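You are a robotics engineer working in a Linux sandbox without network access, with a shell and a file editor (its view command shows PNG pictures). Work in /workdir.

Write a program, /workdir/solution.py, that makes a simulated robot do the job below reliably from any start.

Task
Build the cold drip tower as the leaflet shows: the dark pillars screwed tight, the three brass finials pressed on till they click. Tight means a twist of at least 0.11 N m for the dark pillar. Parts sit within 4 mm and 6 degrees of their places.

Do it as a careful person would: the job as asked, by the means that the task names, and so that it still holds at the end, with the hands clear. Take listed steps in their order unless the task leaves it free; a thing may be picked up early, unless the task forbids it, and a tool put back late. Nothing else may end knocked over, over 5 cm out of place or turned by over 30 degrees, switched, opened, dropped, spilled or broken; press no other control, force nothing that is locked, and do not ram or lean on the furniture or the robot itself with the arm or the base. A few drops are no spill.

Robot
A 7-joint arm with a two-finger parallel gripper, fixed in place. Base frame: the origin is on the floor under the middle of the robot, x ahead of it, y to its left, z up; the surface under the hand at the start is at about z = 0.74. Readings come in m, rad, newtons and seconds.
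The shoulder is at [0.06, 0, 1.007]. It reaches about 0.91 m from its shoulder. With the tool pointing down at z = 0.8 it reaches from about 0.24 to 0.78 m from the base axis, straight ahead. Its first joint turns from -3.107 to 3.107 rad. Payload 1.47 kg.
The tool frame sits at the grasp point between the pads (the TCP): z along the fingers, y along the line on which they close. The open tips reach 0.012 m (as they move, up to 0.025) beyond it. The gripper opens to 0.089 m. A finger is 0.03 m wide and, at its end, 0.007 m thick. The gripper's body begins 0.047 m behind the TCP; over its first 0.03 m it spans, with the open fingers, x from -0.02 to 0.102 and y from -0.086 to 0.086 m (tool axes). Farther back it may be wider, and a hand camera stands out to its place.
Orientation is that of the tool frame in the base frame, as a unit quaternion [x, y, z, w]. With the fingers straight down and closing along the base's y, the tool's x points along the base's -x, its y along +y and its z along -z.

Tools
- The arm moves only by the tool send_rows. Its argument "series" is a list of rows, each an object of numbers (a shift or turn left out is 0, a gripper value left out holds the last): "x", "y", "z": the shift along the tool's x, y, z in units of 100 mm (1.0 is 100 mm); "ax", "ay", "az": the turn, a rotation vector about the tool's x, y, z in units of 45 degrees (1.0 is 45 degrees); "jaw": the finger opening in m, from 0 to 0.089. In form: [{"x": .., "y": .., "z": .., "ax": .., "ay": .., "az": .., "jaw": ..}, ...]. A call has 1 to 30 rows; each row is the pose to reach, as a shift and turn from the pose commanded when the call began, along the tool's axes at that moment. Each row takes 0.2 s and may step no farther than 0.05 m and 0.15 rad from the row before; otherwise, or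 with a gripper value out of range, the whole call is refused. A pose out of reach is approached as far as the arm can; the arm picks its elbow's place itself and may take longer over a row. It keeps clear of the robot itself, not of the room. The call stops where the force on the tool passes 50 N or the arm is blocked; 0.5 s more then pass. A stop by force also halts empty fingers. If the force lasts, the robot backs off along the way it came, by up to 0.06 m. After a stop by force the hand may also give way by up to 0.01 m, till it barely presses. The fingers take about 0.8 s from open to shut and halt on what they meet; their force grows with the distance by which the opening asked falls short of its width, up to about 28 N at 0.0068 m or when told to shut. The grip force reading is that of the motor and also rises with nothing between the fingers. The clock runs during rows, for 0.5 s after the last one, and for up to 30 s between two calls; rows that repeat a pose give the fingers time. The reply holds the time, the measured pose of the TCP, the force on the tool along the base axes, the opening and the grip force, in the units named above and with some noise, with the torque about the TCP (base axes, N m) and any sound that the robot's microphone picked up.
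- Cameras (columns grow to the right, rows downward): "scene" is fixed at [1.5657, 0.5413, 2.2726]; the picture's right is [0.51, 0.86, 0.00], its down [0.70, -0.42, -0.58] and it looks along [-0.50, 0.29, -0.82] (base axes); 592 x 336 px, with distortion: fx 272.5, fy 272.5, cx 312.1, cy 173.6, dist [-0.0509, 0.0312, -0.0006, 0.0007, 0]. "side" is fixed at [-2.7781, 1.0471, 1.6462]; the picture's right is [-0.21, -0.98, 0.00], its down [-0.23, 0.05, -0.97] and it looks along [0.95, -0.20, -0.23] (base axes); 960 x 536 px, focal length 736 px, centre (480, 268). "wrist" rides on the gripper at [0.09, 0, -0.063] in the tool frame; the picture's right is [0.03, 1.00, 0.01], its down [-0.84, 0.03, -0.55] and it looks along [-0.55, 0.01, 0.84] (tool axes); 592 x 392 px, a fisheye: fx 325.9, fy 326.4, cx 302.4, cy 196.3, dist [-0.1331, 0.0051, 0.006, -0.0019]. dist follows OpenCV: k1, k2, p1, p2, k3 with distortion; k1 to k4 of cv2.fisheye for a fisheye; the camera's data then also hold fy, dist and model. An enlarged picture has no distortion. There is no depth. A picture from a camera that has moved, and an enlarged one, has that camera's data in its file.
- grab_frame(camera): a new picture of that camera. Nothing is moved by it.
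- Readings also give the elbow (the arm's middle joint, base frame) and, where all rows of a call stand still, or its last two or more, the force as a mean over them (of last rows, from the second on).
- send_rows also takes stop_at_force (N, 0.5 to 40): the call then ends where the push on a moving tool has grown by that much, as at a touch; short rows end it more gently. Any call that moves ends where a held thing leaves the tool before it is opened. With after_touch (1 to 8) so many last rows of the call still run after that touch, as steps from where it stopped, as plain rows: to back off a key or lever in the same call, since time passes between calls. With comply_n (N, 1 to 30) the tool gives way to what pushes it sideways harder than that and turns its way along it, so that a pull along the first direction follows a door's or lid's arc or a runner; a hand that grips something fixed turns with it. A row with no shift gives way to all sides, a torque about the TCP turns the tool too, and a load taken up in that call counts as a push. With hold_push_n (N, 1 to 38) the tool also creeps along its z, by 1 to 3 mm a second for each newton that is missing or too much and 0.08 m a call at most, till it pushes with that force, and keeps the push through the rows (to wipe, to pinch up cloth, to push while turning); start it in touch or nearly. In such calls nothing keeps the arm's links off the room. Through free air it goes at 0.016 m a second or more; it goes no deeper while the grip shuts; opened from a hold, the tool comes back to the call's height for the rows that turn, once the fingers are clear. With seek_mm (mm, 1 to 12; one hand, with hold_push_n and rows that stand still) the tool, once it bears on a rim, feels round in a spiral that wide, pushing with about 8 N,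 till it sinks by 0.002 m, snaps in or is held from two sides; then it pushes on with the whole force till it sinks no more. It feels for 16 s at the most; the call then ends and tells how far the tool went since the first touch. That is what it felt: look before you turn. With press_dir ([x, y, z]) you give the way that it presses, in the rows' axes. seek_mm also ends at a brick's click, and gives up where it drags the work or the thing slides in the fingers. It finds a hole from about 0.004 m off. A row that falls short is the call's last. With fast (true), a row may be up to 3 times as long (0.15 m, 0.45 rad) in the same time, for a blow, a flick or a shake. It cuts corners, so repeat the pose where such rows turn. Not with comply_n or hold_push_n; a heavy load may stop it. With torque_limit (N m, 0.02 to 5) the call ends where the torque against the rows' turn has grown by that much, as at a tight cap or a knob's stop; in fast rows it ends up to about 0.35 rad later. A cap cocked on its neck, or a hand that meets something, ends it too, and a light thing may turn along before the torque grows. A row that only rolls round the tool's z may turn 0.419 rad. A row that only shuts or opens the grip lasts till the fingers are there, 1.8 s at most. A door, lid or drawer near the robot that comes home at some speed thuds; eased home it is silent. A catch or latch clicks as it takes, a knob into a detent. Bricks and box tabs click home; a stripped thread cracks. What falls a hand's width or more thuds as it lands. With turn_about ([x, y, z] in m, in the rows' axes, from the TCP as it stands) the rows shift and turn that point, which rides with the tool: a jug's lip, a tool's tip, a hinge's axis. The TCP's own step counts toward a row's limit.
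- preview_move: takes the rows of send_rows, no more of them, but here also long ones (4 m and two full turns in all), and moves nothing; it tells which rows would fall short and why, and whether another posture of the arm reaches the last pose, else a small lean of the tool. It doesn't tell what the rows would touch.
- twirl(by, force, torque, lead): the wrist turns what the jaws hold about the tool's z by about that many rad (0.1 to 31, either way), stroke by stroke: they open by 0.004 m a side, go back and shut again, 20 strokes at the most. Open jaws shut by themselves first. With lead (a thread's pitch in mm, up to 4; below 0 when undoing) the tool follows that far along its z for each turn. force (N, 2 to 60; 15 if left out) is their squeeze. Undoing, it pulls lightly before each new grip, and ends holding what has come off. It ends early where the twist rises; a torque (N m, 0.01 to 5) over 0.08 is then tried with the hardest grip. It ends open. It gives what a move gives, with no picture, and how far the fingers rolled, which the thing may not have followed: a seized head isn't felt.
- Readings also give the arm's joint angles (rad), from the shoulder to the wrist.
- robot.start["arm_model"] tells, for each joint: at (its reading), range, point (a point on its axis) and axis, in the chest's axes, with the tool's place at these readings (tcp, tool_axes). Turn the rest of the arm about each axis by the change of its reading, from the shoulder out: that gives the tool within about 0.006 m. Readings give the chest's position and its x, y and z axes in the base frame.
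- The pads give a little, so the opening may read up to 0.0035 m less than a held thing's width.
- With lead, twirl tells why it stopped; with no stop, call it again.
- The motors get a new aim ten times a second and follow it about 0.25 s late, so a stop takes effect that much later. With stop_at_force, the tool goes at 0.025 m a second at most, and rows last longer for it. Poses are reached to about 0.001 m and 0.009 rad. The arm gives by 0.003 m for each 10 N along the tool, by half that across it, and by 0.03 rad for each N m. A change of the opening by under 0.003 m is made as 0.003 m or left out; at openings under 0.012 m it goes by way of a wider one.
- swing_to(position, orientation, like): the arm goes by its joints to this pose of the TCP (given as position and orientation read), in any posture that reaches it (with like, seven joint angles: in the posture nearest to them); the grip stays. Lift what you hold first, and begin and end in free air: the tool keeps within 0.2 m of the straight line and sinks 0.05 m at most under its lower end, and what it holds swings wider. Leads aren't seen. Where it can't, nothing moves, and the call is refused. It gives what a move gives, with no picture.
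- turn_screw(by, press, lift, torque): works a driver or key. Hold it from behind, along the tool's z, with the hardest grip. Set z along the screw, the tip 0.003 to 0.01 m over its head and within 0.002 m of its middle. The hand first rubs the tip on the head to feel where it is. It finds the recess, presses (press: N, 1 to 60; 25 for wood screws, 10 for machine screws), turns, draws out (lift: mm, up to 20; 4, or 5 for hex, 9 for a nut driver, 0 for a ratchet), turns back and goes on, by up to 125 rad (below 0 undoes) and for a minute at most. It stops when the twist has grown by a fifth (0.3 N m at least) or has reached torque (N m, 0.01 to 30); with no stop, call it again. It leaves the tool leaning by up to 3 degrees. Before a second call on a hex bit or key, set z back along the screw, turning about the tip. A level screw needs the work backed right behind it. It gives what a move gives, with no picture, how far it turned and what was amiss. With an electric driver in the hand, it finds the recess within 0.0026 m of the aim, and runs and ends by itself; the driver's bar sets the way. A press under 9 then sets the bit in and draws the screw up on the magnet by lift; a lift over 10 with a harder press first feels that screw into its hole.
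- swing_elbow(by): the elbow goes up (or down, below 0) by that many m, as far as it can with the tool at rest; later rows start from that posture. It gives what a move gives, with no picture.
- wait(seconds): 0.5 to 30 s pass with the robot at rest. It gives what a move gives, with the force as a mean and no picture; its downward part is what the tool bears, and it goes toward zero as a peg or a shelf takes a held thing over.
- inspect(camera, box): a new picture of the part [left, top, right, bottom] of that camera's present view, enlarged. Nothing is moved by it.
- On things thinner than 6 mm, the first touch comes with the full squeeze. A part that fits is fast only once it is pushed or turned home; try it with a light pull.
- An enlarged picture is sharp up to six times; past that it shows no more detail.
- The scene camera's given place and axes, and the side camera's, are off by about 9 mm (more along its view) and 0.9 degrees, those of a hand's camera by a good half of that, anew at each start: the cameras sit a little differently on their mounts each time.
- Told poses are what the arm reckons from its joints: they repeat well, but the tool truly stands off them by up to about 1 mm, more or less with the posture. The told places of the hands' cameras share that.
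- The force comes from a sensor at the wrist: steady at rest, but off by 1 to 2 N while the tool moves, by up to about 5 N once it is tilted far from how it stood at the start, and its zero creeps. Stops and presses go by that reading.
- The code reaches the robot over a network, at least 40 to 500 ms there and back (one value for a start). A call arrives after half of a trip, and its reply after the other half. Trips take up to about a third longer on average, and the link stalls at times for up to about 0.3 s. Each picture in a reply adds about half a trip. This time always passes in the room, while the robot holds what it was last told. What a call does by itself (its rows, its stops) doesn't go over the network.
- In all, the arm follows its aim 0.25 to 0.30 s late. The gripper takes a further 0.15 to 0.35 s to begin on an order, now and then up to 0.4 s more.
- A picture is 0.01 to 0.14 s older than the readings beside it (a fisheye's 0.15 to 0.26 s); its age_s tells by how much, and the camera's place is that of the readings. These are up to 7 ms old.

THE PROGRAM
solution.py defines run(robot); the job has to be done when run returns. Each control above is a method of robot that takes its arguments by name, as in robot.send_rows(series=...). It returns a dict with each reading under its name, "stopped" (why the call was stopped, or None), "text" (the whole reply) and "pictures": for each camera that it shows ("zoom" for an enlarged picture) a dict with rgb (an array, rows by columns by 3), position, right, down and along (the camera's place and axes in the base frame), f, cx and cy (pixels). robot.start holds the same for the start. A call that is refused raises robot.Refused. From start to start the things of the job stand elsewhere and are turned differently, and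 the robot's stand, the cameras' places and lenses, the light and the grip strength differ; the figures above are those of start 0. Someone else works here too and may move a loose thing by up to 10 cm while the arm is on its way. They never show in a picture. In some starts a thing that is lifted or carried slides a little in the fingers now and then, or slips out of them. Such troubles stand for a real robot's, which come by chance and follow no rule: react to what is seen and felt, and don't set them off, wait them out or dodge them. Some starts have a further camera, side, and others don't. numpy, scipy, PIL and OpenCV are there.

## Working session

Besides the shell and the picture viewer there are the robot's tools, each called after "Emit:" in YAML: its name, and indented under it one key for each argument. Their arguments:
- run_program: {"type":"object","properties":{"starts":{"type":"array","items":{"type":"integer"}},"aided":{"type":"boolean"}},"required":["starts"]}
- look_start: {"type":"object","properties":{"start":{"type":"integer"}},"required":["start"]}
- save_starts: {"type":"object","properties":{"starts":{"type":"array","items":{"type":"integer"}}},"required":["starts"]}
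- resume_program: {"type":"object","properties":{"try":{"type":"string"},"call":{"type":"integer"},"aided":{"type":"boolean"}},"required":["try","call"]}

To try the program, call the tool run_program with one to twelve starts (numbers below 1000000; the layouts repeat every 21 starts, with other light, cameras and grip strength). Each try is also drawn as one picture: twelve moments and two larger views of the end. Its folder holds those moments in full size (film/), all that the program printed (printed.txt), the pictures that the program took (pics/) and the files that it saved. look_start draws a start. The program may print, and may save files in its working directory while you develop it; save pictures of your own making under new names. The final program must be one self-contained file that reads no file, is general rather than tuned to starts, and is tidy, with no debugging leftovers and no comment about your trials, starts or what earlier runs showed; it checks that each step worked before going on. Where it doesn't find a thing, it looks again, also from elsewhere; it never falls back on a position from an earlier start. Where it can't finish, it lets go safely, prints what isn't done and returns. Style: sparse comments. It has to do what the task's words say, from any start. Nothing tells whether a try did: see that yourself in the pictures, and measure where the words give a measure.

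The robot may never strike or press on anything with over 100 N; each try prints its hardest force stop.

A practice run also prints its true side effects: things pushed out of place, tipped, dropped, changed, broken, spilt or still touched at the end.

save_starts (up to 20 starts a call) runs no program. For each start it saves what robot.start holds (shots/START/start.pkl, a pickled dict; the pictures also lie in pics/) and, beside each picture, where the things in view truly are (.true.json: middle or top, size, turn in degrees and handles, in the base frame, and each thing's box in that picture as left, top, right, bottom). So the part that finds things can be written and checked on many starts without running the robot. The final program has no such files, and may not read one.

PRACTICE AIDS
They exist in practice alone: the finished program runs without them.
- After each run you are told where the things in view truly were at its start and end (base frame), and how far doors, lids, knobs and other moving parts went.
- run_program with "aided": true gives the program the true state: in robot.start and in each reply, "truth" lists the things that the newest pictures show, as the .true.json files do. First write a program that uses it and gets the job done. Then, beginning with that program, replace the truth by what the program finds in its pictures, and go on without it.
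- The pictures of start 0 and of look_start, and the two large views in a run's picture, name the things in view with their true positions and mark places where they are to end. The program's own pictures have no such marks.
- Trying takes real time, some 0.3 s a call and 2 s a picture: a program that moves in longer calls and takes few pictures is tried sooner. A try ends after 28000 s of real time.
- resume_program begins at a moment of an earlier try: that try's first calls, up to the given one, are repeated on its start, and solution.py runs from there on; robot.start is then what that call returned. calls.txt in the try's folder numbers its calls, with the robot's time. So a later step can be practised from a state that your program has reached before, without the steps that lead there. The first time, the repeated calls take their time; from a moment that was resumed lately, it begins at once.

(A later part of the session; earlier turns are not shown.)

View /tmp/a.png

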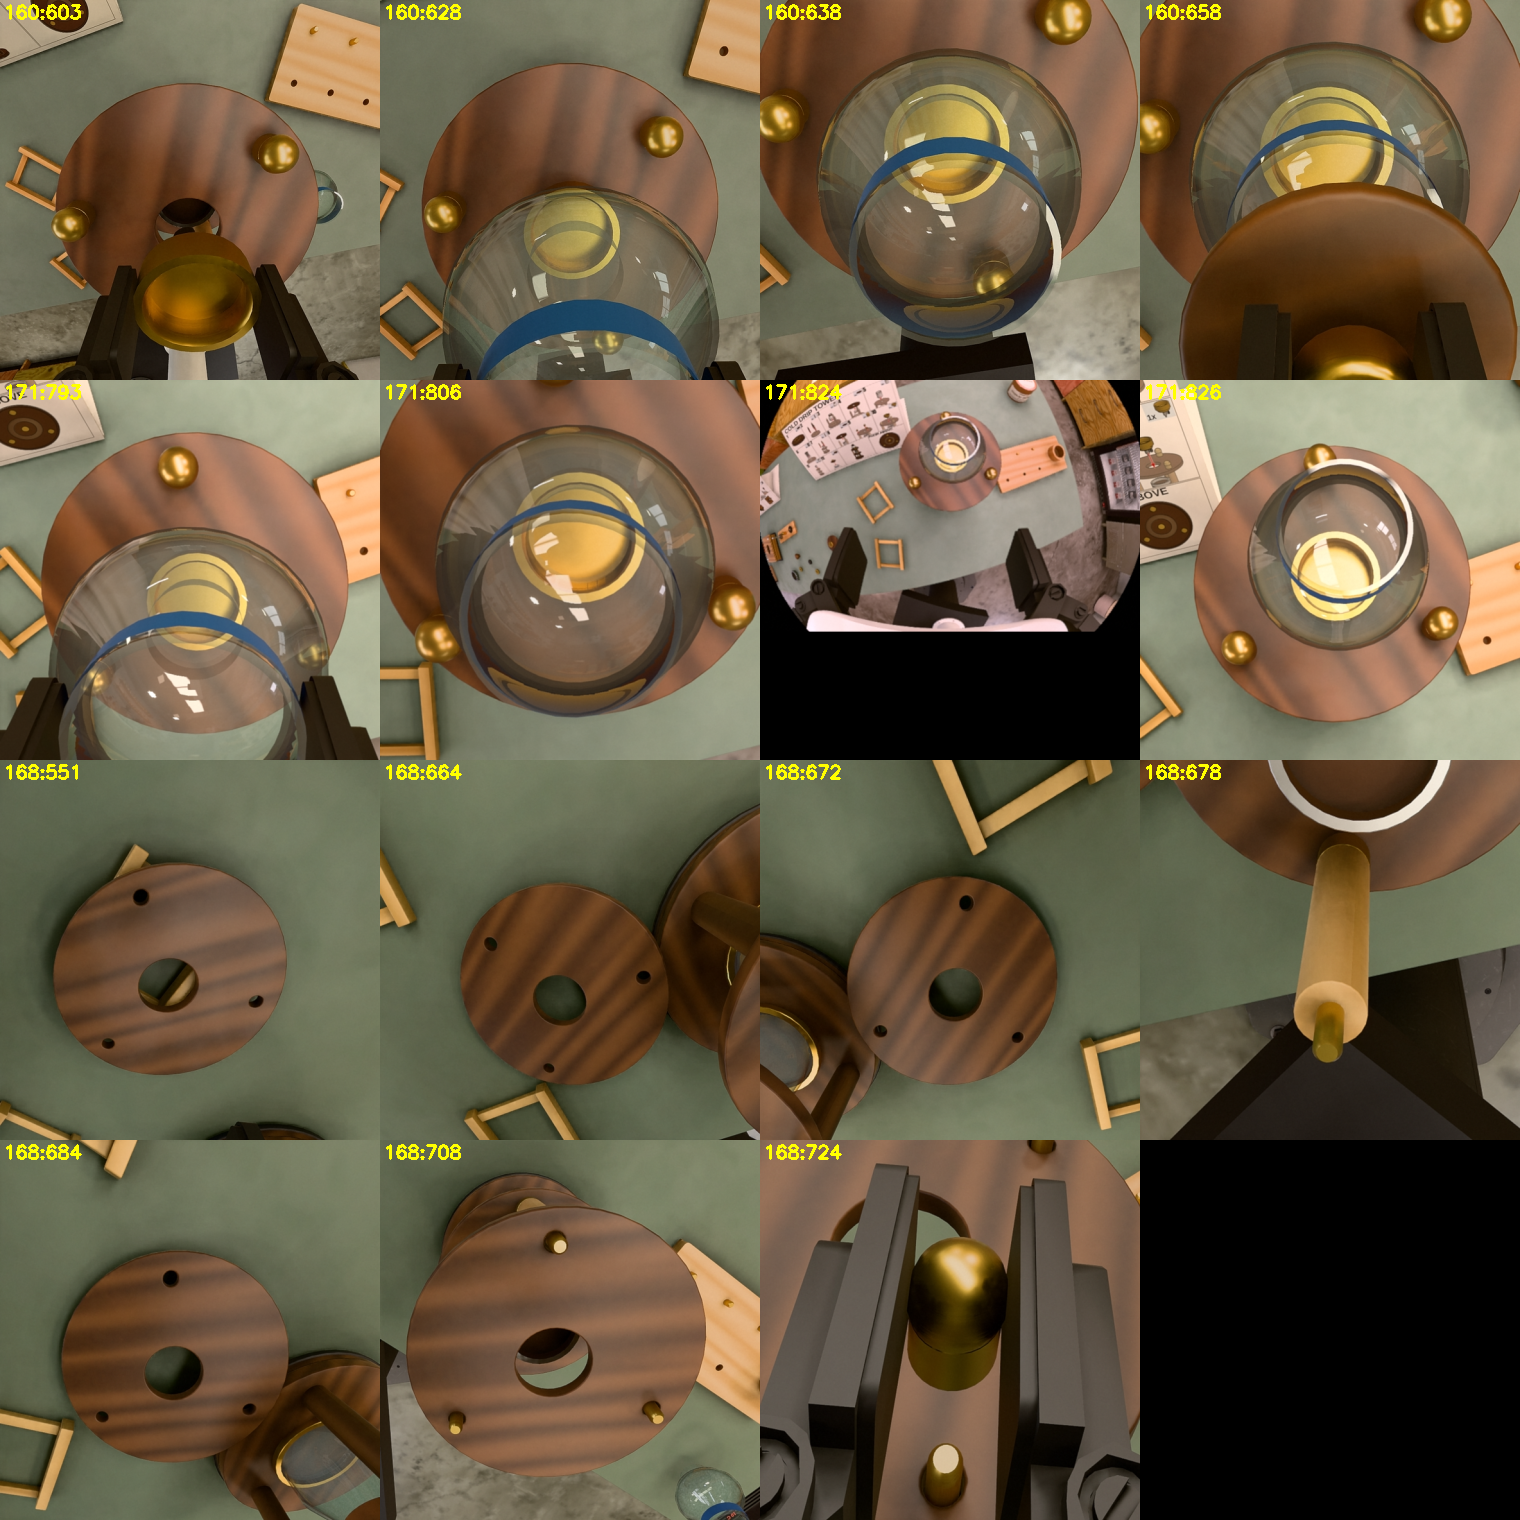

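```bash
cd /workdir && md5sum solution.py dev/final_v4.py && python3 -c "import ast;ast.parse(open('solution.py').read());print('parses')" && wc -l solution.py && grep -nE "open\(|truth|pickle|imwrite|np\.load|np\.save" solution.py | head
```

```text
5d5cb877486051438a0dcd9e30492ea6  solution.py
5d5cb877486051438a0dcd9e30492ea6  dev/final_v4.py
parses
1983 solution.py
```

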